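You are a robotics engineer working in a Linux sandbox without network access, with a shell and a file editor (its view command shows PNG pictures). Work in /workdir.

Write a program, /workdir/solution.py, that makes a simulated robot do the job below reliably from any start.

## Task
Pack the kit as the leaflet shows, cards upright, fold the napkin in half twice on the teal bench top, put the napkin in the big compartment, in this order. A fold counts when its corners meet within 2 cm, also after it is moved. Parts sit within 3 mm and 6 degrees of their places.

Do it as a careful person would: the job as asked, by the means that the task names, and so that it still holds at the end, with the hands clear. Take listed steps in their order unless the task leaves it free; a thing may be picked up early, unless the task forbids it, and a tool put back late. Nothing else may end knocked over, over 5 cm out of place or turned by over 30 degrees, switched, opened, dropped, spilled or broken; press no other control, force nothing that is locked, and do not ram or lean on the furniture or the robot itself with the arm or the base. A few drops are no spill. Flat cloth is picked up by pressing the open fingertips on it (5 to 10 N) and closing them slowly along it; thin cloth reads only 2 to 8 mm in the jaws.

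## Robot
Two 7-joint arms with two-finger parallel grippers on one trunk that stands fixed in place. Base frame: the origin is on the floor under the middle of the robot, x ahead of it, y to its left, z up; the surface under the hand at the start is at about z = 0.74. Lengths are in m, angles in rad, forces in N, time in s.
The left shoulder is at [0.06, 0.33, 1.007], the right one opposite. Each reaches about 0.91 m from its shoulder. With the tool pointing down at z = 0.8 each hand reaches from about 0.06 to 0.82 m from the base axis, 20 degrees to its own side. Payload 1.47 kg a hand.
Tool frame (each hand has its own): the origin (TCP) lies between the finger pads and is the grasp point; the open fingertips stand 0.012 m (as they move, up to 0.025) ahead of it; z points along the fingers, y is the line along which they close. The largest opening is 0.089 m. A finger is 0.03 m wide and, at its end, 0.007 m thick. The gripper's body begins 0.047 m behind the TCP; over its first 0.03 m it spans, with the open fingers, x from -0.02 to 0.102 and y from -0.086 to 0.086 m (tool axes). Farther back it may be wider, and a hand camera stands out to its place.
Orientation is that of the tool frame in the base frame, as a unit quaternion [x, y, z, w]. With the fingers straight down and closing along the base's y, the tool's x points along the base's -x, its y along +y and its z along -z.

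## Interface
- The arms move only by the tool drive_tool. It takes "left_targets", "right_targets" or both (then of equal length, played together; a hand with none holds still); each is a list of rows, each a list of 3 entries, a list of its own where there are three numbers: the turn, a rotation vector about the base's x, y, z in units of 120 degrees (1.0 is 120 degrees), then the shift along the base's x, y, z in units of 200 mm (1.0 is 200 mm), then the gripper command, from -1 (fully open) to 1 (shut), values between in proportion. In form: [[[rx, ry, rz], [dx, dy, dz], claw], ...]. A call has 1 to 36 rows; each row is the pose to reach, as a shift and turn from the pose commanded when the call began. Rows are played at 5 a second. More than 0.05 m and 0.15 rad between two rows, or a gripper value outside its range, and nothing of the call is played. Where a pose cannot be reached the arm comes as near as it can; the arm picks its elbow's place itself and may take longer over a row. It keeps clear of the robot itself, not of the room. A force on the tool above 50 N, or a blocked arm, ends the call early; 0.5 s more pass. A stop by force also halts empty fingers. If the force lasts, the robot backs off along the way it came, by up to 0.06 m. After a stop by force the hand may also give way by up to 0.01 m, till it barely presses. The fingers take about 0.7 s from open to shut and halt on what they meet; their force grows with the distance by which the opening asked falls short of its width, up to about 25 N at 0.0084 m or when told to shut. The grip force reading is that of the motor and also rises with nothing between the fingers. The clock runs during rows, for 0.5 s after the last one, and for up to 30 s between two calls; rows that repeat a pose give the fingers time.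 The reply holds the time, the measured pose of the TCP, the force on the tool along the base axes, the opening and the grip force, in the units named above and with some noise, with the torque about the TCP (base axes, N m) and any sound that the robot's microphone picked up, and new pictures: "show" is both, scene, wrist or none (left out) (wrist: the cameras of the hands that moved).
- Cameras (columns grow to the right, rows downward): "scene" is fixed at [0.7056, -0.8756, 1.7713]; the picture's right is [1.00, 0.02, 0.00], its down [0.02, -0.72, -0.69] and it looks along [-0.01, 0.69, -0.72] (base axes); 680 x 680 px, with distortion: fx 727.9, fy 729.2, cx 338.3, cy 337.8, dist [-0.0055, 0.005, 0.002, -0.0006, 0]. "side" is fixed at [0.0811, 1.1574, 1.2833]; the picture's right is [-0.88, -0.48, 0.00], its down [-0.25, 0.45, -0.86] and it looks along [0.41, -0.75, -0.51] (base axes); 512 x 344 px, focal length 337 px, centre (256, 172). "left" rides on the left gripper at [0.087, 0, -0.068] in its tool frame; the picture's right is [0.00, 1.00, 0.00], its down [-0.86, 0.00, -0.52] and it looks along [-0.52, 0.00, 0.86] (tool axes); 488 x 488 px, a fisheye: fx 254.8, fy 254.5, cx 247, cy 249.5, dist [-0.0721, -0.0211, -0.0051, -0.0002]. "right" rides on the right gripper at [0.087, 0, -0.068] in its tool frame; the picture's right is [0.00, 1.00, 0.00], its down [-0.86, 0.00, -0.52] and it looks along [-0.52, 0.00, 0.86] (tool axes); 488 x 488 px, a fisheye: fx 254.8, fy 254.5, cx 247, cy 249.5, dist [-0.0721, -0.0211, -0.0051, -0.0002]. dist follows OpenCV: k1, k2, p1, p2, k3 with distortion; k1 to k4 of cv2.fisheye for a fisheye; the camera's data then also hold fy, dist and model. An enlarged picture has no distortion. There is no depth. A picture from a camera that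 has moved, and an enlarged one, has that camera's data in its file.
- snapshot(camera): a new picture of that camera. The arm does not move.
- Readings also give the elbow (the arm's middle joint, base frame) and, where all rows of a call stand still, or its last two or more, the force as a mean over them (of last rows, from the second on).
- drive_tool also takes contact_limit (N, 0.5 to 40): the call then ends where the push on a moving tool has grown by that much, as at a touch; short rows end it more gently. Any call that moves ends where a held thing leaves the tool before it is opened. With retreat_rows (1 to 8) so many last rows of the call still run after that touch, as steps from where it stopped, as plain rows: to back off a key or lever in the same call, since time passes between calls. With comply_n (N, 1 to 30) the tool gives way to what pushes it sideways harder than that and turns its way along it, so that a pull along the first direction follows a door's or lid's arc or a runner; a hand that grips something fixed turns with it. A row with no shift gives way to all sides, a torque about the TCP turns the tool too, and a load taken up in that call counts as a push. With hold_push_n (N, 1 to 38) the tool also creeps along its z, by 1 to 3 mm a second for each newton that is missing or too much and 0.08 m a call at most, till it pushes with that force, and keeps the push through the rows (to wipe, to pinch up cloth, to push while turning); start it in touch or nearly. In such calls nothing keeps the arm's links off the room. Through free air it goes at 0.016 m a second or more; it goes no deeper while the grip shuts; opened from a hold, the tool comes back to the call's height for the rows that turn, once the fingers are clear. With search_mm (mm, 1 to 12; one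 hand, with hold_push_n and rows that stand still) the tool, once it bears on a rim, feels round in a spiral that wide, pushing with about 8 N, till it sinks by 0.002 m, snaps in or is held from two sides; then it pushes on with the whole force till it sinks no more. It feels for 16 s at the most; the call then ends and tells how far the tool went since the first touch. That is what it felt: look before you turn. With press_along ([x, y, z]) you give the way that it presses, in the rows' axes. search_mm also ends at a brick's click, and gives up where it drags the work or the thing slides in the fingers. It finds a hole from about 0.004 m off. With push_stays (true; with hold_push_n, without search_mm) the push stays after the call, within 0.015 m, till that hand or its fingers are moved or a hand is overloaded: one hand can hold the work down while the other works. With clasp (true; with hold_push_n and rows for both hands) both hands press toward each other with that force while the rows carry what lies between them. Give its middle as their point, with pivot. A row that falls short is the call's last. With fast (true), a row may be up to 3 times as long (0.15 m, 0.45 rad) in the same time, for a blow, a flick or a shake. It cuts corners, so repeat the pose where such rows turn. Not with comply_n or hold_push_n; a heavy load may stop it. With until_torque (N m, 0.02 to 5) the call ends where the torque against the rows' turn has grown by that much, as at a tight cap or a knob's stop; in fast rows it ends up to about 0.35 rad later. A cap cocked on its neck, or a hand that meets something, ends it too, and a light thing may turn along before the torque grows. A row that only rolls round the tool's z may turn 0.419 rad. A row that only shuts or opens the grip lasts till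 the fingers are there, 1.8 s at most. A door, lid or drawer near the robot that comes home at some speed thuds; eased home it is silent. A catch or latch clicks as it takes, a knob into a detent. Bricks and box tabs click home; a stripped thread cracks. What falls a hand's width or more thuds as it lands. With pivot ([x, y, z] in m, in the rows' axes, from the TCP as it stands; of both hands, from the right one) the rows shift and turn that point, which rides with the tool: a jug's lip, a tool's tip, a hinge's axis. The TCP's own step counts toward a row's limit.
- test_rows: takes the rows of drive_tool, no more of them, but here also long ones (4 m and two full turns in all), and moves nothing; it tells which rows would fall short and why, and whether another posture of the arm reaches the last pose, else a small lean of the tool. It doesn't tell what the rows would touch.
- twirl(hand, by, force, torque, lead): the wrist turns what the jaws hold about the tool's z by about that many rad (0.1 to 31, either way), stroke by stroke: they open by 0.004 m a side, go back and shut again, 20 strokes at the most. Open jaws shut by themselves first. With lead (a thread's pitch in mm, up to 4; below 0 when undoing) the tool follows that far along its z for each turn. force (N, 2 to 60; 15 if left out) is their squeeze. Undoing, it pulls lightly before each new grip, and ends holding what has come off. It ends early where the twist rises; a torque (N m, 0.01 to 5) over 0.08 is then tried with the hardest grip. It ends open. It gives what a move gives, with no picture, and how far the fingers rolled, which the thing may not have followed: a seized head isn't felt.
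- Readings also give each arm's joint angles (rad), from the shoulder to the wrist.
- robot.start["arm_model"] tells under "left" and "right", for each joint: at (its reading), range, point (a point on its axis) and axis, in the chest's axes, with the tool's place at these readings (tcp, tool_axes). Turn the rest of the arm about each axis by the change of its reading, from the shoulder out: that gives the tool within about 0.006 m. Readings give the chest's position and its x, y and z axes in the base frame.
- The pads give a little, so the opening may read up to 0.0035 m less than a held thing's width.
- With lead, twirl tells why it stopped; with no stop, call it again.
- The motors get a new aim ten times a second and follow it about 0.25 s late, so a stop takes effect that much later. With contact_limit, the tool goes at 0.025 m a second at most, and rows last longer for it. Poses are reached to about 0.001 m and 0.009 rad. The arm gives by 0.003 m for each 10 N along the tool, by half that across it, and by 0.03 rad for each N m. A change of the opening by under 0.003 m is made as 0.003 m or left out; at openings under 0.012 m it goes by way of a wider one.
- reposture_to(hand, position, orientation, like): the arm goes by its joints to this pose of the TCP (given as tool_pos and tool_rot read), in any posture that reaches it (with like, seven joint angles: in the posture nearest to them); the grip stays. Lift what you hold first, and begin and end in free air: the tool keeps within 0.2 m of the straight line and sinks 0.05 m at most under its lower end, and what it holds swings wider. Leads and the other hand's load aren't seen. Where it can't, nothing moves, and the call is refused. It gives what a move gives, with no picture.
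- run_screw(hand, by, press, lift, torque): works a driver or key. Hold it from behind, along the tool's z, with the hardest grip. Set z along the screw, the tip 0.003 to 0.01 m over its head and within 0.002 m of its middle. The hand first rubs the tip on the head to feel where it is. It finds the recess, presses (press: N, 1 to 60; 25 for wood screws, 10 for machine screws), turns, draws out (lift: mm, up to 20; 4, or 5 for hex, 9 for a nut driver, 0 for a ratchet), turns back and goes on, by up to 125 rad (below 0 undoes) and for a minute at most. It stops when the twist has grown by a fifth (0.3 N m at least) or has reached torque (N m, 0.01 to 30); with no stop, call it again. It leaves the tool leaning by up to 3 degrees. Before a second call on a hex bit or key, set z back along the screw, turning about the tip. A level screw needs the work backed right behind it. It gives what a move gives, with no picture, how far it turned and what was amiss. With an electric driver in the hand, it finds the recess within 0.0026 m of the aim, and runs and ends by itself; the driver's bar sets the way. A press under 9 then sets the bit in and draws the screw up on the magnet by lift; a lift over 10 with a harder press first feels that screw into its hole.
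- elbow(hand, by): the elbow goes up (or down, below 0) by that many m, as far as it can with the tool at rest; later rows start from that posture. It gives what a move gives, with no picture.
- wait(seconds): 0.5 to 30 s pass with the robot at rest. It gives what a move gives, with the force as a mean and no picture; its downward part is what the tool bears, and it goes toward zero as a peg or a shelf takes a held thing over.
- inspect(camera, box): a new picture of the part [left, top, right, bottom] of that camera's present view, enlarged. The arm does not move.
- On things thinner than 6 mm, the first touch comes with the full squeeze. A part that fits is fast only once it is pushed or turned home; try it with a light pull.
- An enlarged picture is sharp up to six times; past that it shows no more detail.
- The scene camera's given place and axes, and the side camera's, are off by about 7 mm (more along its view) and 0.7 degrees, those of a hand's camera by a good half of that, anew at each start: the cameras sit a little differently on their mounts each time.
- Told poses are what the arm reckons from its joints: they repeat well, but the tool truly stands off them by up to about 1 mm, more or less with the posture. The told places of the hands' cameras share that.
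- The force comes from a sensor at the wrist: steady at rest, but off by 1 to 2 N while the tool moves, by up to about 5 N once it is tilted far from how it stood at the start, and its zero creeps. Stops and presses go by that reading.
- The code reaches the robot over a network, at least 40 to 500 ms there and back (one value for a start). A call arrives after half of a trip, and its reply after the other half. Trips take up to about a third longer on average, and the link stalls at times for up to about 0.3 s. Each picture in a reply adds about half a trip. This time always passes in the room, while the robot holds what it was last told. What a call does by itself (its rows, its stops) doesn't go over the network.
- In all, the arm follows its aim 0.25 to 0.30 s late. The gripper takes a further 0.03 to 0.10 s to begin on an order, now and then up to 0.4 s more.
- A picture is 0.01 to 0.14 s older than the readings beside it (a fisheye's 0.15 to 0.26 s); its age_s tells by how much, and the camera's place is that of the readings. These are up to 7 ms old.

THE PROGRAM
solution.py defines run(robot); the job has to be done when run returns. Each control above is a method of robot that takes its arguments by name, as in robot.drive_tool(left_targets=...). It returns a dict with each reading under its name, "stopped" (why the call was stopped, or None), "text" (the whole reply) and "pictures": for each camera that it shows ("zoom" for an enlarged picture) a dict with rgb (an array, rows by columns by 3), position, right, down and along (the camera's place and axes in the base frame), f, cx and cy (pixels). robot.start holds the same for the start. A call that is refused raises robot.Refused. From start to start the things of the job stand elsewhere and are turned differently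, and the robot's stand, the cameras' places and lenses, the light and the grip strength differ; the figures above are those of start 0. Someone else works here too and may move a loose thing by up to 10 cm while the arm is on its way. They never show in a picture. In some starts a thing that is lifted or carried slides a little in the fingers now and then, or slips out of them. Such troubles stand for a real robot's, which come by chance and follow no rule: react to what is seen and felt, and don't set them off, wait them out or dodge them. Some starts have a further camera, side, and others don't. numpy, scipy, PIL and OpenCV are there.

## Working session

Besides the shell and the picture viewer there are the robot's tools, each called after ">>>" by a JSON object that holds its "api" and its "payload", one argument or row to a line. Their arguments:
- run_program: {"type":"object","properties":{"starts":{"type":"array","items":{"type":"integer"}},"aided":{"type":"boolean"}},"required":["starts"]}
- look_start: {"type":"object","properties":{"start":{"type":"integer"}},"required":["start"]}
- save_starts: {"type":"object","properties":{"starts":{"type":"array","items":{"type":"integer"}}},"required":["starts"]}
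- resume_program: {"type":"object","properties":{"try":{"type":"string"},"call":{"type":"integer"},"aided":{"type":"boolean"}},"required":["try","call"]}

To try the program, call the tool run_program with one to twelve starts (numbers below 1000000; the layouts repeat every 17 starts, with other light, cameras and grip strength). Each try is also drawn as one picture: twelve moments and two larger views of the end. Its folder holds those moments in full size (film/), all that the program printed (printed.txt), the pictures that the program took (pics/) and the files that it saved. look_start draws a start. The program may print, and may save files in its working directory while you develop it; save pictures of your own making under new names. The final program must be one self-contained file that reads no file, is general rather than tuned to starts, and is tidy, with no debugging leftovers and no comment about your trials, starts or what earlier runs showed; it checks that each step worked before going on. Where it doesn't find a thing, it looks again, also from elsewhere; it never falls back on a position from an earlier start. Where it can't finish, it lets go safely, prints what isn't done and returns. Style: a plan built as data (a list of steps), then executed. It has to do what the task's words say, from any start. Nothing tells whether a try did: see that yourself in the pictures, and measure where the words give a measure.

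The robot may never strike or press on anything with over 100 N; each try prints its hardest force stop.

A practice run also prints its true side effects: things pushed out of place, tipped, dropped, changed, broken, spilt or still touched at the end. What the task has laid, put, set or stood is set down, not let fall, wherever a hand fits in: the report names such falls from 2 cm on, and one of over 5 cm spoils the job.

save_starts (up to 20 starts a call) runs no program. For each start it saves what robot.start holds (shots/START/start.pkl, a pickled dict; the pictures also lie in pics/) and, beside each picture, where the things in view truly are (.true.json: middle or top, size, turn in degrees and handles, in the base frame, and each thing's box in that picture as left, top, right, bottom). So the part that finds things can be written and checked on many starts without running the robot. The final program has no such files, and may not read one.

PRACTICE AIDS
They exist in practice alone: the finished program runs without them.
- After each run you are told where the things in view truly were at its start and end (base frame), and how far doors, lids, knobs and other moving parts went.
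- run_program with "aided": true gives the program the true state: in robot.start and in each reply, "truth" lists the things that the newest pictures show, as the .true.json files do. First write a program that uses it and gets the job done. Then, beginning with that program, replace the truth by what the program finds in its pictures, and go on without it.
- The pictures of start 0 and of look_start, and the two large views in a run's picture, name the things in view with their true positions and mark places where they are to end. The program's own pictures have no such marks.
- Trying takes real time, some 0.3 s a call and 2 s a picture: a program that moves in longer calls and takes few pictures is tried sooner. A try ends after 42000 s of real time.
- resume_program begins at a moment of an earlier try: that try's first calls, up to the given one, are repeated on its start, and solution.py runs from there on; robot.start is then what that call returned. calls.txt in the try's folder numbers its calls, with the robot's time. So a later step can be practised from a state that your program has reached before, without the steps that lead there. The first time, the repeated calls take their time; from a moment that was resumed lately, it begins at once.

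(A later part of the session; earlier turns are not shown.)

```bash
cd /workdir; cat dev/p2_edges.py dev/p3_kit.py dev/p4_parts.py
```

```text
# ---------------------------------------------------------------- fitting outlines to pictures

def edge(a, b, outward, sign=0, step=0.004):
    """Rows of point, tangent, outward direction and sign (+1: brighter outward, 0: either)."""
    a, b = np.array(a, float), np.array(b, float)
    count = max(2, int(norm(b - a) / step))
    points = a + (b - a) * ((np.arange(count) + 0.5) / count)[:, None]
    return np.hstack([points, np.tile([*unit(b - a), *outward, sign], (count, 1))])


def ring(centre, radius, sign=0, count=28):
    angles = (np.arange(count) + 0.3) * 2 * np.pi / count
    out = np.stack([np.cos(angles), np.sin(angles), 0 * angles], 1)
    return np.hstack([centre + radius * out, np.cross(UP, out), out, np.full((count, 1), sign)])


def gripper_mask(view):
    """The pixels that the hand's own fingers and body may cover."""
    half = view.width / 2
    tip = fingertip(view.width) + 0.0015
    lumps = [corners([-0.04, -0.05, -0.09], [0.022, 0.05, -0.042])]
    for side in (-1, 1):
        lumps += [corners([-0.0165, half - 0.001, tip - 0.04], [0.0165, half + 0.0082, tip]) * [1, side, 1],
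                  corners([-0.012, half, tip - 0.05], [0.012, half + 0.014, tip - 0.018]) * [1, side, 1],
                  corners([-0.02, half - 0.002, -0.06], [0.02, half + 0.03, tip - 0.036]) * [1, side, 1]]
    return cover(view, [view.tcp(lump) for lump in lumps])


def fingertip(width):
    """How far the fingertips stand ahead of the TCP."""
    return np.sqrt(0.055 ** 2 - (width / 2 - 0.01) ** 2) - 0.031


def tips_at(point, yaw, tilt, width):
    """The tool pose that has the fingertips just on this point."""
    pose = tool(point, yaw, tilt)
    return pose + (0.015 * abs(np.sin(tilt)) * UP - fingertip(width) * pose.R[:, 2])


def cover(view, lumps, mask=None):
    """Marks the pixels covered by convex lumps, each given by its corners."""
    mask = np.zeros(view.rgb.shape[:2], np.uint8) if mask is None else mask
    for lump in lumps:
        lump = np.vstack([lump, (lump + np.roll(lump, 1, 0)) / 2, (lump + np.roll(lump, 2, 0)) / 2])
        ahead = (lump - view.eye.p) @ view.eye.R[:, 2] > 0.01
        if ahead.sum() > 2:
            pixels = np.clip(view.project(lump[ahead]), -4000, 4000)
            cv2.fillConvexPoly(mask, cv2.convexHull(pixels.round().astype(np.int32)), 1)
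    return mask


def across(view, rows, eye, mask):
    """The rows of an outline that can be seen, with their pixels, normals and pixels per metre."""
    pixels = view.project(rows[:, :3], eye)
    along = unit(view.project(rows[:, :3] + 1e-4 * rows[:, 3:6], eye) - pixels)
    normals = along[:, ::-1] * [-1, 1]
    outward = ((view.project(rows[:, :3] + 1e-4 * rows[:, 6:9], eye) - pixels) * normals).sum(1)
    normals *= np.where(outward < 0, -1, 1)[:, None]
    seen = view.inside(pixels, 5) & (sample(mask, pixels) == 0) & ((rows[:, :3] - eye.p) @ eye.R[:, 2] > 0.02)
    scale = view.f[0] / np.median(norm(rows[:, :3] - eye.p, axis=1)) if len(rows) else 1.0
    return rows[seen], pixels[seen], normals[seen], scale


def contrast(change, signs):
    """The strength of an edge from the change of colour over it."""
    either = norm(change, axis=-1) / np.sqrt(3)
    return np.where(signs == 0, either, signs * change.mean(-1))


def trace(view, rows, eye, mask, reach):
    """Looks for the picture's edge within reach (m) of each point of the outline."""
    rows, pixels, normals, scale = across(view, rows, eye, mask)
    reach = max(reach * scale, 2.5)
    step = max(0.5, reach / 16)
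    image = cv2.GaussianBlur(view.rgb.astype(np.float32), (0, 0), max(0.7, step))
    offsets = np.arange(-int(reach / step) - 2, int(reach / step) + 3) * step
    line = pixels[:, None] + normals[:, None] * offsets[:, None]
    sideways = 1.5 * normals[:, None, ::-1] * [-1, 1]
    colours = sum(sample(image, line + k * sideways) for k in (-1, 0, 1)) / 3
    change = (colours[:, 3:] - colours[:, :-3]) * 120 / (colours[:, 3:] + colours[:, :-3] + 60).mean(-1, keepdims=True)
    strength = contrast(change, rows[:, 9:10])
    offsets = (offsets[3:] + offsets[:-3]) / 2
    peaks = strength[:, 1:-1] * (strength[:, 1:-1] >= np.maximum(strength[:, :-2], strength[:, 2:]))
    best = (np.sqrt(np.maximum(peaks, 0)) * np.exp(-(offsets[1:-1] / reach) ** 2)).argmax(1) + 1
    a, b, c = (strength[np.arange(len(best)), best + k] for k in (-1, 0, 1))
    shift = offsets[best] + step * np.clip((a - c) / np.minimum(2 * (a - 2 * b + c), -1e-6), -1, 1)
    weight = np.clip((b - 2.5) / 5, 0, 1) * (b >= np.maximum(a, c))
    return rows[:, :3], pixels + normals * shift[:, None], normals, weight, scale


def fit(terms, spread, reaches, start=None):
    """Finds the small changes x that lay outlines onto the edges in pictures.

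    A term is (view, mask, outline, eye): eye(x) is the camera's pose in the outline's frame, and
    outline(eye) the rows to look for. spread tells how far each entry of x may be from zero.
    Returns x, the share of the outlines that was met, and how many points were in view.
    """
    spread = np.array(spread, float)
    x = np.zeros(len(spread)) if start is None else np.array(start, float)
    for reach in reaches:
        marks = [trace(view, outline(eye(x)), eye(x), mask, reach) for view, mask, outline, eye in terms]
        weights = np.concatenate([mark[3] for mark in marks])
        scales = np.concatenate([np.full(len(mark[3]), mark[4]) for mark in marks])
        if len(weights) < 8:
            return x, 0.0, len(weights)

        def misses(x):
            return np.concatenate([((view.project(mark[0], eye(x)) - mark[1]) * mark[2]).sum(1)
                                   for (view, _, _, eye), mark in zip(terms, marks)])

        miss = misses(x)
        J = np.stack([(misses(x + 1e-5 * e) - miss) / 1e-5 for e in np.eye(len(x))], 1)
        change = np.zeros(len(x))
        for softness in (1, 0.5, 0.25, 0.25):
            w = weights / (1 + ((miss + J @ change) / np.maximum(0.6, softness * reach * scales)) ** 2) ** 2
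            change = -np.linalg.solve(J.T @ (J * w[:, None]) + np.diag(spread ** -2), J.T @ (w * miss) + x / spread ** 2)
        x = x + change
    met = (weights > 0.2) & (abs(miss + J @ change) < np.maximum(1.0, 0.0005 * scales))
    return x, met.mean(), len(met)


# ---------------------------------------------------------------- colours

def tones(view):
    """Each pixel's redness, blueness and brightness in logarithms, relative to the bench top."""
    logs = np.log(cv2.GaussianBlur(view.rgb.astype(np.float32), (0, 0), 0.7) + 10)
    tone = np.dstack([logs[..., 0] - logs[..., 1], logs[..., 2] - logs[..., 1], logs.mean(2)])
    spots = tone[::4, ::4].reshape(-1, 3)
    teal = spots[(spots[:, 0] < -0.2) & (spots[:, 1] > -0.22)]
    return tone - (np.median(teal, 0) if len(teal) > 50 else np.median(spots, 0))


def likeness(tone, colour):
    """From 0 to 1, how well the tones agree with a colour given as ranges."""
    low, high = np.array(colour).T
    return np.exp(-((np.maximum(0, np.maximum(low - tone, tone - high)) / [0.07, 0.07, 0.14]) ** 2).sum(-1))


class Chart:
    """What several views show over a part of the bench, as maps at chosen heights."""

    def __init__(self, views, low, high, cell=0.003):
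        self.cell = cell
        xs, ys = (np.arange(low[k], high[k], cell) for k in (0, 1))
        self.grid = np.stack([*np.meshgrid(xs, ys, indexing='ij'), np.full((len(xs), len(ys)), BENCH)], -1)
        self.views = [(view, tones(view), gripper_mask(view)) for view in views]
        self.layers = {}

    def seen(self, height):
        """For each view, the tones of the cells at this height and which cells it shows."""
        if height not in self.layers:
            self.layers[height] = []
            for view, tone, mask in self.views:
                pixels = view.project(self.grid + height * UP)
                seen = view.inside(pixels) & (sample(mask, pixels) == 0)
                self.layers[height].append((sample(tone, pixels), seen))
        return self.layers[height]

    def layer(self, height, colour):
        """How much the views agree that each cell at this height has the colour."""
        votes = sum(likeness(tone, colour) * seen for tone, seen in self.seen(height))
        count = sum(seen for _, seen in self.seen(height))
        return ((votes / np.maximum(count, 1.15)) ** 2).astype(np.float32)

    def stencil(self, size, yaw):
        """Averages over a disc (one size) or rectangle (two), less a band round it."""
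        reach = int((norm(size) / 2 + 0.02) / self.cell)
        spots = np.stack(np.meshgrid(*[np.arange(-reach, reach + 1) * self.cell] * 2, indexing='ij'), -1)
        if len(size) == 1:
            beyond = norm(spots, axis=-1) - size[0] / 2
        else:
            beyond = (abs(spots @ turn([0, 0, yaw])[:2, :2]) - np.array(size) / 2).max(-1)
        inner = np.clip(0.5 - beyond / self.cell, 0, 1)
        band = (beyond > 0.003) & (beyond < 0.013)
        return (inner / inner.sum() - band / band.sum()).astype(np.float32)

    def guesses(self, patches, count, allowed=None):
        """The likeliest poses of a thing with these patches (height, colour, size), with their scores."""
        yaws = [0.0] if len(patches[0][2]) == 1 else rad(np.arange(-90, 90, 3))
        maps = [self.layer(height, colour) for height, colour, _ in patches]
        scores = np.array([sum(cv2.filter2D(layer, -1, self.stencil(patch[2], yaw), borderType=cv2.BORDER_CONSTANT)
                               for layer, patch in zip(maps, patches)) / len(maps) for yaw in yaws])
        best = scores.max(0) * (1 if allowed is None else allowed)
        found = []
        for _ in range(count):
            cell = np.unravel_index(best.argmax(), best.shape)
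            found.append((upright(self.grid[cell], yaws[scores[:, cell[0], cell[1]].argmax()]), float(best[cell])))
            best[norm(self.grid - self.grid[cell], axis=-1) < 0.02] = -1
        return found


# ---------------------------------------------------------------- the kit

# Colours as ranges of redness, blueness and brightness relative to the bench top.
GREEN = ((0.0, 0.2), (-0.8, -0.38), (-0.1, 0.7))
YELLOW = ((0.38, 0.55), (-1.1, -0.55), (0.2, 0.8))
RED = ((0.85, 1.5), (-0.42, -0.12), (-0.35, 0.3))
BLACK = ((0.28, 0.4), (-0.05, 0.03), (-0.95, -0.25))
WHITE = ((0.22, 0.34), (-0.03, 0.04), (0.7, 1.1))
IVORY = ((0.27, 0.37), (-0.14, -0.07), (0.0, 0.9))
WOOD = ((0.4, 0.53), (-0.3, -0.19), (-0.15, 0.7))
GOLD = ((0.42, 0.58), (-0.92, -0.62), (-0.55, 0.35))
AMBER = ((0.56, 0.9), (-0.6, -0.14), (-0.8, 0.05))
FOREST = ((-0.16, 0.08), (-0.23, -0.14), (-0.95, 0.1))
PAPER = ((0.22, 0.37), (-0.14, 0.04), (0.0, 1.1))
WALNUT = ((0.4, 0.56), (-0.18, -0.07), (-0.8, -0.15))

# The box's frame: x runs toward the holes, y to the left, and z starts on the bench.
FLOOR, TRAY, RIM, LEDGE = 0.006, 0.0222, 0.036, 0.0175
BACK_ROW, FRONT_ROW, PITCH = 0.1442, 0.0883, 0.053
HOLES = ([(BACK_ROW, (1.5 - k) * PITCH, r) for k, r in enumerate((0.021, 0.021, 0.019, 0.0175))]
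         + [(FRONT_ROW, (1.5 - k) * PITCH, 0.016) for k in range(4)])
SLOT_LINE = -0.1729
SLOTS = ((0.0359, 0.0916, 0.004), (-0.0577, 0.0495, 0.005))     # middle, length, width
GUIDE_LINE = 0.0555
BAY = np.array([-0.055, 0.0, FLOOR])                            # the middle of the big compartment
RACK = 0.016                                                    # the height of the cards' racks on the bench
BOX_PATCHES = [(0.03, WOOD, (0.346, 0.236))]


def box_rows():
    far, near, half, wall = 0.18, -0.1656, 0.11775, 0.0075
    rows = [ring([x, y, TRAY], r, 1) for x, y, r in HOLES]
    for x, out in ((far, 1), (near, -1)):
        rows += [edge([x, -0.114, RIM], [x, 0.114, RIM], [out, 0, 0], -1, 0.006),
                 edge([x - out * wall, -0.105, RIM], [x - out * wall, 0.105, RIM], [-out, 0, 0], -1, 0.006)]
    for out in (-1, 1):
        rows += [edge([near + 0.004, out * half, z], [far - 0.004, out * half, z], [0, out, 0], sign, 0.006)
                 for z, sign in ((RIM, -1), (0, 0))]
        for y, length, width in SLOTS:
            x, end = SLOT_LINE + out * width / 2, y + out * length / 2
            rows += [edge([x, y - length / 2 + 0.002, LEDGE], [x, y + length / 2 - 0.002, LEDGE], [out, 0, 0], 1, 0.003),
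                     edge([SLOT_LINE - 0.001, end, LEDGE], [SLOT_LINE + 0.001, end, LEDGE], [0, out, 0], 1, 0.0006)]
    return np.vstack(rows)


BOX_ROWS = box_rows()


def box_outline(eye):
    """The box's edges that stand out from this place: its silhouette, holes and slots."""
    points, sight = BOX_ROWS[:, :3], eye.p - BOX_ROWS[:, :3]
    at_rim = points + sight * ((RIM - points[:, 2]) / sight[:, 2])[:, None]
    facing = (sight * BOX_ROWS[:, 6:9]).sum(1)
    rim = (points[:, 2] == RIM) & (facing < -0.005 * (BOX_ROWS[:, 7] == 0))
    foot = (points[:, 2] == 0) & (facing >= 0)
    hole = (points[:, 2] == TRAY) & (at_rim[:, 0] < 0.170) & (abs(at_rim[:, 1]) < 0.108)
    slot = (points[:, 2] == LEDGE) & (at_rim[:, 0] < -0.1675)
    return BOX_ROWS[rim | foot | hole | slot]


def finger_rows(width):
    """The edges of the fingers against the background, in the tool frame."""
    half, tip = width / 2, 0.0187
    rows = []
    for s in (-1, 1):
        rows += [edge([0.015, s * (half + 0.007), tip - 0.014], [0.015, s * (half + 0.007), tip - 0.001], [0, s, 0], 1, 0.0006),
                 edge([0.015, s * (half + 0.0026), tip], [0.015, s * (half + 0.0064), tip], [0, 0, 1], 1, 0.0002)]
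    return np.vstack(rows)


def flat(x):
    """A change of (x, y, yaw) as a nudge of a pose."""
    return [x[0], x[1], 0, 0, 0, x[2]]


def find_box(view, last=None):
    """The box's pose from one wide picture, or None; the search also starts from where it was last seen."""
    best, mask = (0.45, None), gripper_mask(view)
    blobs = Chart([view], (0.2, -0.55), (1.0, 0.45), 0.005).guesses(BOX_PATCHES, 2)
    guesses = [pose.nudged(flat([0, 0, yaw])).nudged(flat([-0.007, 0, 0])) for pose, _ in blobs for yaw in (0, np.pi)]
    for guess in guesses + [last] * bool(last):
        term = (view, mask, box_outline, lambda x: guess.nudged(flat(x)).inv() @ view.eye.nudged(x[3:]))
        x, met, count = fit([term], [0.01, 0.01, 0.05] + [0.003] * 6, (0.012, 0.008, 0.005, 0.003))
        if met > best[0] and count > 150:
            best = (met, guess.nudged(flat(x)))
    return best[1]


def solve_mount(views, finger_view, box):
    """The camera's offset from its told place, the box's pose, and how well both outlines were met."""
    def box_eye(k, view):
        return lambda x: box.nudged([*x[6:9], 0, 0, x[9]]).inv() @ view.told.nudged(x[:6] + x[10 + 6 * k:16 + 6 * k])

    spread = [0.005] * 3 + [0.007] * 3 + [0.01, 0.01, 0.0005, 0.03] + ([0.0003] * 3 + [0.0004] * 3) * len(views)
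    terms = [(view, gripper_mask(view), box_outline, box_eye(k, view)) for k, view in enumerate(views)]
    x, _, _ = fit(terms, spread, (0.009, 0.007, 0.005, 0.003, 0.002))
    rows, clear = finger_rows(finger_view.width), np.zeros(finger_view.rgb.shape[:2], np.uint8)
    mount = finger_view.tcp.inv() @ finger_view.told
    terms.append((finger_view, clear, lambda eye: rows, lambda x: mount.nudged(x[:6])))
    x, met, _ = fit(terms, spread, (0.003, 0.002, 0.0015, 0.001), x)
    fingers_met = fit([(finger_view, clear, lambda eye: rows, lambda _: mount.nudged(x[:6]))], [1], [0.001])[1]
    return x[:6], box.nudged([*x[6:8], 0, 0, 0, x[9]]), min(met, fingers_met)


# ---------------------------------------------------------------- the parts

class Part:
    """A part of the kit. Its frame starts under its foot, and seat is that frame's place in the box.

    The patches (height, colour, size) tell how it looks from above. The fingers reach down to one of
    the heights in depths, each with its cost. It sinks by socket into its seat, the last of that by
    drop on its own where the fingers cannot follow.
    """

    def __init__(self, name, seat, socket, depths, patches, drop=0.0):
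        self.name, self.seat, self.socket, self.patches = name, seat, socket, patches
        self.depths, self.drop = depths, drop
        self.pose, self.packed = None, False

    def grips(self):
        """The ways to hold it: (the tool's pose in its frame, the width held, how awkward that is)."""
        for depth, shallow in self.depths.items():
            for yaw, width, awkward in self.holds(depth):
                for tilt in rad(np.arange(0, 56, 5)):
                    corner = np.array([0.023 * np.sin(tilt) - 0.015 * np.cos(tilt), 0, -0.023 * np.cos(tilt) - 0.015 * np.sin(tilt)])
                    pose = upright(depth * UP, yaw) @ tool([-max(corner[0], 0), 0, -corner[2]], 0, tilt)
                    yield pose, width, awkward + shallow + ((tilt - rad(22)) / rad(20)) ** 2


class Round(Part):
    """A container, given by its profile (r, z in mm) and the heights at which its colour changes."""

    rest, turns, sole = 0.0, rad(np.arange(0, 360, 10)), np.zeros((1, 3))

    def __init__(self, name, hole, profile, bands, depths, patches, drop=0.0):
        super().__init__(name, Pose([*HOLES[hole][:2], FLOOR]), TRAY - FLOOR, depths, patches, drop)
        self.r, self.z = np.array(profile, float).T * MM
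        self.bands, self.height = np.array(bands) * MM, self.z[-1]
        levels = np.union1d(self.z, np.arange(0.01, self.height, 0.01))
        self.cloud = np.vstack([ring(z * UP, self.radius(z), count=16)[:, :3] for z in levels])

    def radius(self, z):
        return np.interp(z, self.z, self.r, -1, -1)

    def holds(self, depth):
        return [(0.0, 2 * self.radius(np.linspace(depth, self.height, 40)).max(), 0)]

    def outline(self, eye, sunk=0.0):
        """The rings and flank lines that stand out from this place."""
        levels = np.concatenate([self.z, self.bands])
        slopes = np.diff(self.r) / np.diff(self.z)
        below, above = (np.array([1e3, *slopes, -1e3])[np.searchsorted(self.z, levels + step)] for step in (-1e-6, 1e-6))
        rows = []
        for k, z in enumerate(levels):
            circle = ring(z * UP, self.radius(z), count=40)
            sight = eye.p - circle[:, :3]
            low, high = ((sight * circle[:, 6:9]).sum(1) > slope * sight[:, 2] for slope in (below[k], above[k]))
            rows.append(circle[low | high if k >= len(self.z) else (low != high) & (below[k] > above[k])])
        for k, slope in enumerate(slopes):
            share = (self.r[k] + slope * (eye.p[2] - self.z[k])) / (norm(eye.p[:2]) + 1e-9)
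            for side in (-1, 1) if abs(share) < 0.9 else ():
                out = heading(bearing(eye.p) + side * np.arccos(share))
                rows.append(edge(*[self.r[j] * out + self.z[j] * UP for j in (k, k + 1)], out, step=0.0025))
        rows = np.vstack(rows)
        rays = rows[:, None, :3] + unit(eye.p - rows[:, None, :3]) * np.arange(0.002, 0.11, 0.003)[:, None]
        return rows[(norm(rays[..., :2], axis=-1) > self.radius(rays[..., 2]) - 0.0003).all(1) & (rows[:, 2] >= sunk)]


class Flat(Part):
    """A card or board that stands in a rack, with its x along its length."""

    rest, turns = 0.004, (0.0, np.pi)

    def __init__(self, name, place, size, mouth, depths, patches):
        super().__init__(name, upright(place, np.pi / 2), mouth - place[2], depths, patches)
        self.length, self.thickness, self.height = np.array(size) * MM
        self.sole = np.array([[-0.5, 0, 0], [0.5, 0, 0]]) * self.length
        self.cloud = np.array([[x, y * self.thickness / 2, z] for y in (-1, 1)
                               for x in np.linspace(-0.5, 0.5, size[0] // 6) * self.length
                               for z in np.linspace(0, self.height, 5)])

    def holds(self, depth):
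        by_faces = [(yaw, self.thickness, 0) for yaw in (0, np.pi)]
        return by_faces + [(yaw, self.length, 1) for yaw in (-np.pi / 2, np.pi / 2) if self.length < 0.07]

    def outline(self, eye, sunk=0.0):
        """The edges between the faces that are seen from this place and those that are not."""
        half = np.array([self.length, self.thickness, self.height - sunk]) / 2
        middle, rows = (sunk + half[2]) * UP, []
        for axes in (np.roll(np.eye(3), k, 0) for k in range(3)):
            for one, other in (axes[1:] * [[a], [b]] for a in (-1, 1) for b in (-1, 1)):
                centre = middle + half * (one + other)
                if ((eye.p - centre) @ one > 0) != ((eye.p - centre) @ other > 0):
                    reach = half * axes[0] - 0.0005 * axes[0]
                    rows.append(edge(centre - reach, centre + reach, unit(one + other), step=np.clip(norm(reach) / 15, 0.0003, 0.004)))
        return np.vstack(rows)


def kit():
    """The parts in the leaflet's order."""
    def jar(name, hole, colour):
        return Round(name, hole, [(15, 0), (15, 48), (13, 53), (14.4, 54.5), (14.4, 65), (13.6, 66)], [29, 39.6],
                     {0.033: 0, 0.042: 1}, [(0.065, colour, [0.029])])

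    return [
        Flat('divider', (GUIDE_LINE, 0, FLOOR), (218, 6, 46), RIM, {0.02: 0},
             [(height, FOREST, [0.218, 0.008]) for height in (0.03, 0.046)]),
        Round('garlic bulb', 0, [(15, 0), (18, 5.5), (19.3, 9), (19.5, 19.5), (17, 27.5), (10, 36), (4, 42), (3, 52)], [],
              {0.011: 0, 0.016: 4}, [(0.022, IVORY, [0.037])], drop=0.0105),
        Round('salt pot', 1, [(20, 0), (20, 56.5), (19, 58)], [25, 41.8, 50], {0.026: 0, 0.034: 1}, [(0.057, WHITE, [0.04])]),
        Round('vinegar bottle', 2, [(18, 0), (18, 66), (14, 77), (8.2, 85), (7.7, 96), (9, 97), (9, 107)], [29, 55],
              {0.088: 0}, [(0.105, GOLD, [0.018]), (0.072, AMBER, [0.034])]),
        Round('tamper', 3, [(16.5, 0), (16.5, 31.5), (9, 42), (8.4, 69), (11, 83), (6, 90)], [],
              {0.062: 0}, [(0.084, WOOD, [0.021]), (0.025, WOOD, [0.033])]),
        jar('dill jar', 4, GREEN), jar('mustard jar', 5, YELLOW), jar('chilli jar', 6, RED), jar('peppercorn jar', 7, BLACK),
        Flat('gift card', (SLOT_LINE, SLOTS[0][0], 0.004), (90, 3, 58), RACK, {0.035: 0},
             [(height, PAPER, [0.09, 0.006]) for height in (0.03, 0.055)]),
        Flat('price ticket', (SLOT_LINE, SLOTS[1][0], 0.004), (48, 4, 50), RACK, {0.0345: 0},
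             [(0.015, WALNUT, [0.06, 0.032]), (0.048, BLACK, [0.048, 0.006])])]


def locate(part, views, pose, reaches, others=(), sunk=None, lean=0.0):
    """Lays the outline of a standing part onto the pictures; gives its pose and the share that was met."""
    sunk = sunk or (RACK - part.rest if part.rest else 0.0)
    terms = []
    for view in views:
        nearer = [other.pose(other.cloud) for other in others if norm(other.pose.p - view.eye.p) < norm(pose.p - view.eye.p)]
        terms.append((view, cover(view, nearer, gripper_mask(view)), lambda eye: part.outline(eye, sunk),
                      lambda x, view=view: pose.nudged(x).inv() @ view.eye))
    x, met, count = fit(terms, np.array([0.01, 0.01, 0, lean, 0, 0.1 if part.rest else 0]) + 1e-6, reaches)
    return pose.nudged(x), met * (count > 12)


def locate_near(part, views, pose, reaches, others=(), lean=0.0):
    """The same, tried again from starts that are turned and shifted."""
    best = locate(part, views, pose, reaches, others, lean=lean)
    for step in np.array([[0, 0, 0.1], [0, 0.004, 0], [0.005, 0, 0]])[0 if part.rest else 1:]:
        middle = best[0]
        for k in (-1, 1, -2, 2, -3, 3):
            if best[1] < (0.98 if part.rest else 0.8):
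                found = locate(part, views, middle.nudged(flat(k * step)), reaches, others, lean=lean)
                best = found if found[1] > best[1] + 0.02 else best
    return best


def spot_parts(parts, views, box):
    """Finds the parts on the bench: by their colours first, then by their outlines. Gives those not found."""
    chart = Chart(views, (0.2, box.p[1] - 0.56), (1.02, box.p[1] + 0.12))
    x, y, _ = np.moveaxis(box.inv()(chart.grid), -1, 0)
    beside = (abs(x) > 0.19) | (abs(y) > 0.13)
    guesses = []
    for part in parts:
        for pose, colour in chart.guesses(part.patches, 3, beside):
            if colour > 0.1:
                pose, met = locate(part, views, pose + part.rest * UP, (0.005, 0.003, 0.002))
                guesses.append((colour + met, met, part, pose))
    missing, taken = list(parts), []
    for score, met, part, pose in sorted(guesses, key=lambda guess: -guess[0]):
        if part in missing and met > 0.35 and all(norm(pose.p - other) > 0.025 for other in taken):
            part.pose = locate_near(part, views, pose, (0.004, 0.003, 0.002))[0]
            missing.remove(part)
            taken.append(pose.p)
    spot_parts.guesses = guesses
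    return missing
```

```bash
cd /workdir; cat dev/p5_plan.py dev/p6_pack.py
```

```text
# ---------------------------------------------------------------- choosing a grasp

def box_cloud():
    """Points on the box's walls and guide posts."""
    lines = []
    for x0, x1, y, z in ((-0.166, 0.18, 0.118, RIM), (-0.1578, 0.1722, 0.11, RIM), (-0.1578, 0.1722, 0.11, 0.028)):
        loop = np.array([[x0, -y, z], [x1, -y, z], [x1, y, z], [x0, y, z]])
        lines += [edge(a, b, UP)[:, :3] for a, b in zip(loop, np.roll(loop, 1, 0))]
    return np.vstack(lines + [corners([0.047, -0.1045, RIM], [0.064, 0.1045, RIM])])


BOX_CLOUD = box_cloud()


class Room:
    """What a hand has to keep clear of: the bench, the box and points on the things about."""

    def __init__(self, box, points):
        self.box, self.points = box, points

    def near(self, pose):
        return Room(self.box, self.points[norm(self.points - pose.p, axis=1) < 0.22])

    def ground(self, points):
        """The height of the bench, the box's floor or its tray under each point."""
        x, y, _ = np.moveaxis(self.box.inv()(points), -1, 0)
        return BENCH + ((abs(x - 0.007) < 0.17) & (abs(y) < 0.115)) * np.where(x > GUIDE_LINE + 0.003, TRAY, FLOOR)

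    def gaps(self, pose, width, opening):
        """How far a hand is from the things and from the ground, while its fingers move between two widths."""
        inner, outer, tip = width / 2, opening / 2, max(fingertip(width), fingertip(opening))
        low, high = np.array([[[-0.015, inner, tip - 0.04], [0.015, outer + 0.007, tip]],
                              [[-0.009, inner, tip - 0.05], [0.009, outer + 0.015, tip - 0.01]],
                              [[-0.018, inner, -0.06], [0.018, outer + 0.04, tip - 0.037]],
                              [[-0.02, 0, -0.077], [0.102, 0.05, -0.047]],
                              [[-0.045, 0, -0.3], [0.11, 0.075, -0.077]]]).transpose(1, 0, 2)
        local = pose.inv()(self.points)[:, None]
        local[..., 1] = abs(local[..., 1])
        hull = pose(np.where(corners([0, 0, 0], [1, 1, 1])[:, None], high, low * [1, 0, 1] - high * [0, 1, 0]).reshape(-1, 3))
        return (norm(np.maximum(0, np.maximum(low - local, local - high)), axis=-1).min(initial=1.0),
                (hull[:, 2] - self.ground(hull)).min())


class Stance:
    """One way for a hand to stand at a part, with its cost."""

    def __init__(self, hand, pose, grip, width, play, room):
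        self.hand, self.pose, self.tool, self.width = hand, pose, pose @ grip, width
        self.opening = max(width + 2 * play, 0.013)
        self.cost = np.inf
        swing, spare = hand.arm.swing(self.tool), hand.arm.spare(self.tool + 0.06 * UP)
        if abs(swing) < rad(115) and spare > 0.008:
            gap, above = room.gaps(self.tool, width, self.opening)
            if gap > 0.4 * play and above > 0:
                self.cost = (swing / rad(50)) ** 2 + 8 * max(0, 1 - gap / (2 * play)) ** 2 + 4 * max(0, 1 - spare / 0.03) ** 2

    @cached_property
    def strain(self):
        """The further cost of a posture with the wrist nearly straight, or folded close to the trunk."""
        joints = self.hand.arm.posture(self.tool)
        if joints is None or self.tool([0, 0, -0.25])[0] < 0.2:
            return np.inf
        return 30 * max(0, 0.3 - joints[5]) + 8 * max(0, joints[3] - 2.3)


def choose(hands, part, goal, room):
    """The best pair of stances, with one grip, to take the part where it is and to set it at the goal."""
    def stances(hand, pose, grip, width, play):
        near = room.near(pose)
        every = [Stance(hand, pose @ upright(0 * UP, yaw), grip, width, play, near) for yaw in part.turns]
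        return sorted((stance for stance in every if stance.cost < np.inf), key=lambda stance: stance.cost)[:8]

    options = []
    for hand in hands:
        for grip, width, awkward in part.grips():
            takes = stances(hand, part.pose, grip, width, 0.004)
            sets = stances(hand, goal, grip, width, 0.0018) if takes else []
            options += [(awkward + take.cost + put.cost + (hand.side > 0), take, put) for take in takes for put in sets]
    best, least = None, np.inf
    for cost, take, put in sorted(options, key=lambda option: option[0]):
        if cost < least and cost + take.strain < least and cost + take.strain + put.strain < least:
            best, least = (take, put), cost + take.strain + put.strain
    choose.cost = least
    return best


# ---------------------------------------------------------------- packing

class Hold:
    """A part in the fingers, with its pose in the tool frame.

    Later changes are measured against how it looked when it was gripped, so that errors of its model drop out.
    A card between the pads shows only its edge, so it is felt rather than looked at.
    """

    def __init__(self, hand, part):
        self.hand, self.part, self.width, self.pose = hand, part, hand.width, hand.pose.inv() @ part.pose
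        self.edge_on = self.width < 0.01
        if self.edge_on:
            square = turn(np.cross(self.pose.R[:, 1], [0, np.sign(self.pose.R[1, 1]), 0]))
            self.pose = Pose(self.pose.p * [1, 0, 1], square @ self.pose.R)
        else:
            view = self.look()
            self.pose = view.tcp.inv() @ locate(part, [view], part.pose, (0.002, 0.001, 0.0007), lean=0.01 * bool(part.rest))[0]
            self.seen, self.clear = self.match(view, self.pose, (0.001, 0.0005, 0.003), (0.001, 0.0007))

    @property
    def place(self):
        return self.hand.pose @ self.pose

    def keep(self, stopped):
        """Passes on why a move stopped, unless the part is gone."""
        if 'left the tool' in (stopped or '') or self.hand.width < 0.5 * self.width:
            raise Slipped(f'the {self.part.name} slipped out of the fingers')
        return stopped

    def move(self, *places, **options):
        return self.keep(self.hand.move(*[place @ self.pose.inv() for place in places], **options))

    def sink(self, level, limit):
        """Lowers the part's foot toward a height till it meets so much force; gives the height it is at."""
        self.move(self.place.at_height(level), pace=0.006, contact_limit=limit)
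        return self.place.p[2]

    def look(self):
        points = self.pose(self.part.cloud)
        return self.hand.look(self.hand.pose(points[points[:, 0] > -0.06]), pad=10)

    def match(self, view, start, freedom, reaches):
        """Fits the outline, free by so much to sink, to shift level and to turn between the pads."""
        def moved(x):
            return Pose(x[0] * down + x[1] * np.cross([0, 1, 0], down) + [0, x[2], 0], turn([x[3], x[4], x[5]])) @ start

        def outline(eye):
            rows = self.part.outline(eye)
            return rows[rows[:, 2] > RACK] if self.part.rest else rows

        down, eye = -view.tcp.R[2], view.tcp.inv() @ view.eye
        spread = [*freedom[:2], 0.0005, 0.001, freedom[2], 0.001]
        x, met, count = fit([(view, gripper_mask(view), outline, lambda x: moved(x).inv() @ eye)], spread, reaches)
        return moved(x), met * (count > 12)

    def check(self, view=None):
        """Looks whether the part has slid or turned in the fingers; tells if it was made out."""
        view = view or self.look()
        down = -view.tcp.R[2]
        tries = [self.match(view, self.seen + drop * down, (0.01, 0.0001, 0.001), (0.002, 0.001, 0.0007))
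                 for drop in (0, 0.004, 0.008, 0.013)]
        seen, met = max(tries, key=lambda found: found[1])
        self.how = 'sunk', round(met, 2)
        if met < self.clear - 0.12:
            tries = [self.match(view, Pose(drop * down, turn([0, pitch, 0])) @ self.seen, (0.01, 0.01, 0.2), (0.004, 0.002, 0.001, 0.0007))
                     for drop in (0, 0.006, 0.012) for pitch in (0, -0.08, 0.08, -0.16, 0.16)]
            seen, met = max([(seen, met + 0.1)] + tries, key=lambda found: found[1])
            self.how += ('free', round(max(t[1] for t in tries), 2))
        if met > 0.4:
            self.pose, self.seen = seen @ self.seen.inv() @ self.pose, seen
        return met > 0.4


class Packer:
    """Keeps track of the box and the parts, and sets the parts into their seats."""

    def __init__(self, rig):
        self.rig, self.box = rig, None
        self.parts = {part.name: part for part in kit()}

    def others(self, part=None):
        return [other for other in self.parts.values() if other is not part and other.pose]

    def room(self, part):
        return Room(self.box, np.vstack([self.box(BOX_CLOUD)] + [other.pose(other.cloud) for other in self.others(part)]))

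    def place_box(self, box):
        self.box = box
        for part in self.parts.values():
            if part.packed:
                part.pose = box @ part.seat

    def seek_box(self, hand):
        for x, y in ((0.58, 0.1 * hand.side), (0.6, -0.1 * hand.side), (0.45, 0), (0.7, 0.2 * hand.side)):
            hand.go(viewpoint([x, y, BENCH], -0.3 * hand.side, rad(20), 0.45), hold=2)
            box = find_box(hand.look())
            if box:
                return self.place_box(box)
        raise Trouble('the box is not to be seen')

    def calibrate(self, name):
        """Works out how the hand's camera really sits, from views of the box and of the fingers."""
        hand = getattr(self.rig, name)
        self.rig.other(hand).park()
        for _ in range(3):
            self.seek_box(hand)
            views, azimuth = [], hand.arm.azimuth(self.box.p)
            for yaw, tilt, distance, x in ((0, 31, 0.36, -0.04), (-45, 15, 0.3, -0.05), (45, 15, 0.3, -0.05),
                                           (0, 45, 0.3, 0.08), (0, 20, 0.22, -0.02)):
                hand.move(viewpoint(self.box([x, 0, 0.02]), azimuth + rad(yaw), rad(tilt), distance), hold=2)
                views.append(hand.look(self.box(BOX_CLOUD)))
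            hand.grip(0.06)
            fingers = hand.look(hand.pose(corners([-0.015, -0.04, -0.01], [0.015, 0.04, 0.025])))
            hand.grip(OPEN)
            fix, box, met = solve_mount(views, fingers, self.box)
            say(name, 'cal', fix * 1000, met)
            if met > 0.5:
                hand.fix = fix
                return self.place_box(box)
        raise Trouble(f'the {name} camera cannot be calibrated')

    def survey(self):
        """Looks over the bench beside the box till every part still to be packed is found."""
        hand, views = self.rig.right, []
        self.rig.left.park()
        hand.grip(OPEN)
        for spots in SURVEYS:
            for x, y, yaw, tilt in spots:
                hand.go(hand.arm.eased(overhead([x, self.box.p[1] + y, BENCH], rad(yaw), 0.33, rad(tilt))), hold=3)
                views.append(hand.look())
            missing = spot_parts([part for part in self.parts.values() if not part.packed], views, self.box)
            say('survey', [part.name for part in missing])
            if not missing:
                return
        raise Trouble('not found: ' + ', '.join(part.name for part in missing))

    def approach(self, part, take):
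        """Takes the hand over the part and looks at it closely; tells if it stands as expected."""
        hand, expected = take.hand, part.pose
        self.rig.other(hand).park()
        hand.grip(take.opening + 0.03)
        stations, views = [take.tool + 0.06 * UP], []
        if take.width < 0.01:
            aside = part.pose.R[:, 1] * np.sign(part.pose.R[:, 1] @ (hand.arm.shoulder - part.pose.p))
            stations.insert(0, hand.arm.eased((take.tool + 0.12 * aside).at_height(CRUISE)))
        for station in stations:
            stopped = hand.go(station, hold=3)
            views.append(hand.look(part.pose(part.cloud), pad=14))
        pose, met = locate_near(part, views, part.pose, (0.004, 0.003, 0.002, 0.001, 0.0007), self.others(part), 0.01 * bool(part.rest))
        say(' pre', stopped, (expected.inv() @ pose).p * 1000, np.degrees(wrap(pose.yaw - expected.yaw)), met)
        if met < 0.5:
            self.survey()
            return False
        part.pose = pose
        return expected.gap(pose)[0] < 0.005 and expected.gap(pose)[1] < 0.1

    def take(self, part, take, grip):
        """Grips the part; gives the hold, or None."""
        hand = take.hand
        hand.grip(take.opening)
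        stopped = hand.move(grip + 0.03 * UP, grip, pace=0.02, contact_limit=4)
        if not stopped:
            hand.grip(0)
            if abs(hand.width - take.width) < 0.003:
                hold = Hold(hand, part)
                say(' grip', hand.width - take.width, ((hand.pose @ hold.pose).p - part.pose.p) * 1000, hold.edge_on or hold.clear)
                if hold.edge_on or hold.clear > 0.4:
                    return hold
        say(' NO GRIP', stopped, hand.width)
        hand.grip(take.opening)
        hand.move(hand.pose + 0.06 * UP, pace=0.02)
        return None

    def carry(self, hold, goal):
        """Takes the part over its goal, just high enough to pass over what stands in between."""
        hand, start, points = hold.hand, hold.place, self.room(hold.part).points
        way = (goal.p - start.p)[:2]
        shares = np.clip((points[:, :2] - start.p[:2]) @ way / (way @ way + 1e-9), 0, 1)
        aside = norm(points[:, :2] - start.p[:2] - shares[:, None] * way, axis=1) - norm(hold.part.cloud[:, :2], axis=1).max()
        foot = max(BENCH + 0.06, points[aside < 0.03, 2].max(initial=0) + 0.02, points[aside < 0.15, 2].max(initial=0) - 0.025)
        hold.move(start.at_height(max(start.p[2], min(foot, start.p[2] + 0.02))), pace=0.012)
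        stations = hand.route(goal @ hold.pose.inv(), foot + hand.pose.p[2] - hold.place.p[2])
        hold.keep(hand.travel(stations, 0.035))
        hold.keep(hand.move(stations[-1], hold=1))

    def sight_box(self, hold, seat):
        """Takes the box's pose anew as this hand sees it over the seat, and follows the box if it has been moved."""
        for _ in range(3):
            view = hold.hand.look(self.box(seat(corners([-0.1, -0.1, 0.016], [0.1, 0.1, 0.016]))))
            lumps = [other.pose(other.cloud) for other in self.others(hold.part)] + [hold.place(hold.part.cloud)]
            hidden = cv2.dilate(cover(view, lumps, gripper_mask(view)), np.ones((5, 5)))
            x, met, count = fit([(view, hidden, box_outline, lambda x: self.box.nudged(x).inv() @ view.eye)],
                                [0.003, 0.003, 0.001, 0.0005, 0.0005, 0.02], (0.005, 0.003, 0.002, 0.001, 0.0007))
            say(' box', x * 1000, met, count)
            if met > 0.5 and count > 12:
                self.place_box(self.box.nudged(flat(x[[0, 1, 5]])))
                return
            hold.keep(hold.hand.move(hold.hand.arm.eased(hold.hand.pose + 0.15 * UP), hold=2))
            self.place_box(find_box(hold.hand.look(), self.box) or self.box)
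            self.carry(hold, self.box @ seat)
        raise Trouble('the box is not to be made out')

    def tamp(self, hold, seat):
        """Presses a card's edge on the box's near wall, which sets it level in the fingers and tells how low it hangs."""
        wall = self.box @ Pose([-0.1617, seat.p[1], RIM], seat.R)
        self.carry(hold, wall)
        level = hold.sink(wall.p[2] - 0.004, 12)
        say(' tamp', (level - wall.p[2]) * 1000)
        hold.pose = hold.hand.pose.inv() @ hold.place.at_height(wall.p[2])
        self.carry(hold, self.box @ seat)

    def lower(self, hold, goal):
        """Lowers the part into its seat, circling under a light push if it meets the edge; tells if it went in."""
        hand, part, floor = hold.hand, hold.part, goal.p[2]
        mouth, target = part.socket - part.drop, floor - 0.004 * (not part.drop)
        for k in range(4):
            stopped = hold.move(goal + (mouth + 0.012 - 0.0015 * k) * UP, pace=0.015, hold=1, contact_limit=4)
            if stopped or abs((goal.inv() @ hold.place)(part.sole) - part.sole)[:, :2].max() < 0.0005:
                break
        heights = [hold.sink(target, 2) - floor]
        for radius in (0.0012, 0.0012, 0.0018, 0.0024):
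            if heights[-1] > 0.55 * mouth:
                middle = (goal @ hold.pose.inv()).at_height(hand.pose.p[2])
                circle = [middle + radius * heading(goal.yaw + k * np.pi / 4) for k in range(2, 11)]
                hold.keep(hand.play(circle + [middle], hold_push_n=2 if mouth > 0.02 else 3, press_along=[0, 0, -1]))
                heights.append(hold.place.p[2] - floor)
        if 0.001 < heights[-1] < mouth - 0.002:
            heights.append(hold.sink(target, 7) - floor)
        say(' lower', k, np.array(heights) * 1000, (goal.inv() @ hold.place).p[:2] * 1000)
        if heights[-1] < 0.0045 or heights[0] - heights[-1] > max(mouth - 0.003, 0.008):
            if hold.edge_on or not part.rest or hold.check() and norm((goal.inv() @ hold.place).p[:2]) < 0.004:
                return True
        hold.move(hold.place.at_height(floor + mouth + 0.025), pace=0.01)
        return False

    def insert(self, hold, seat):
        for attempt in range(5):
            before = hold.pose
            if not hold.edge_on:
                ok = hold.check()
                say(' held', ok, (hold.pose.p - before.p) @ hold.hand.pose.R.T * 1000, turn_of(hold.pose.R @ before.R.T) * 1000, hold.how[1:])
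            elif attempt:
                self.tamp(hold, seat)
            self.sight_box(hold, seat)
            probe(self, hold.part, hold.hand, hold.pose)
            if self.lower(hold, self.box @ seat):
                return
        raise Trouble(f'the {hold.part.name} does not go into its seat')

    def sits(self, hand, part):
        """Tells if the part stands where it was set: a card by a touch on its top, a container by a look."""
        if part.rest:
            top = part.pose(part.height * UP)
            yaw = hand.arm.azimuth(top) + wrap(part.pose.yaw - hand.arm.azimuth(top), np.pi)
            tap = hand.arm.eased(tips_at(top, yaw, 0.0, 0))
            hand.grip(0)
            hand.move(tap + 0.025 * UP)
            touched = hand.move(tap + -0.007 * UP, pace=0.006, contact_limit=5)
            excess = hand.pose(corners([-0.015, 0, fingertip(0)], [0.015, 0, fingertip(0)]))[:, 2].min() - top[2]
            hand.move(hand.pose + 0.03 * UP)
            say(' tap', bool(touched), excess * 1000)
            return bool(touched) and abs(excess) < 0.003
        view = hand.look(part.pose(part.cloud), pad=10)
        seen, met = locate(part, [view], part.pose, (0.003, 0.002, 0.001), self.others(part), part.socket)
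        say(' sits', (part.pose.inv() @ seen).p * 1000, met)
        return met > 0.4 and seen.gap(part.pose)[0] < 0.004

    def plan(self, part):
        """The stances to take the part to its seat, or else to stand it in the big compartment for another grip."""
        for goal in [part.seat + part.drop * UP] + [Pose(BAY)] * (not part.rest):
            pair = choose(self.rig.hands, part, self.box @ goal, self.room(part))
            if pair:
                return *pair, goal.p[0] != BAY[0]
        raise Trouble(f'no hand can take the {part.name} to its seat')

    def pack(self, name):
        part = self.parts[name]
        for _ in range(6):
            take, put, final = self.plan(part)
            hand, grip, seat = take.hand, take.pose.inv() @ take.tool, self.box.inv() @ put.pose
            say(name, hand.name, np.degrees(np.arccos(-take.tool.R[2, 2])), choose.cost, final)
            part.pose = take.pose
            hold = self.approach(part, take) and self.take(part, take, part.pose @ grip)
            if not hold:
                continue
            self.carry(hold, self.box @ seat)
            if final:
                self.insert(hold, seat)
            else:
                hold.sink(put.pose.p[2] - 0.004, 3)
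            hand.grip(put.opening)
            hand.move(hand.pose + 0.06 * UP, pace=0.02, hold=1)
            part.pose, part.packed = self.box @ seat + -part.drop * final * UP, final
            if final:
                if not self.sits(hand, part):
                    print('NOT SITTING', name)
                return
        raise Trouble(f'the {name} cannot be packed')


# Where the camera stands to look over the parts: x, y from the box, yaw and tilt in degrees.
SURVEYS = (((0.36, -0.27, 0, 10), (0.52, -0.36, 0, 17), (0.64, -0.2, 0, 23), (0.79, -0.3, 0, 31)),
           ((0.72, -0.42, -20, 25), (0.8, -0.14, 20, 33), (0.45, -0.15, 40, 12), (0.33, -0.42, -30, 8)))
```

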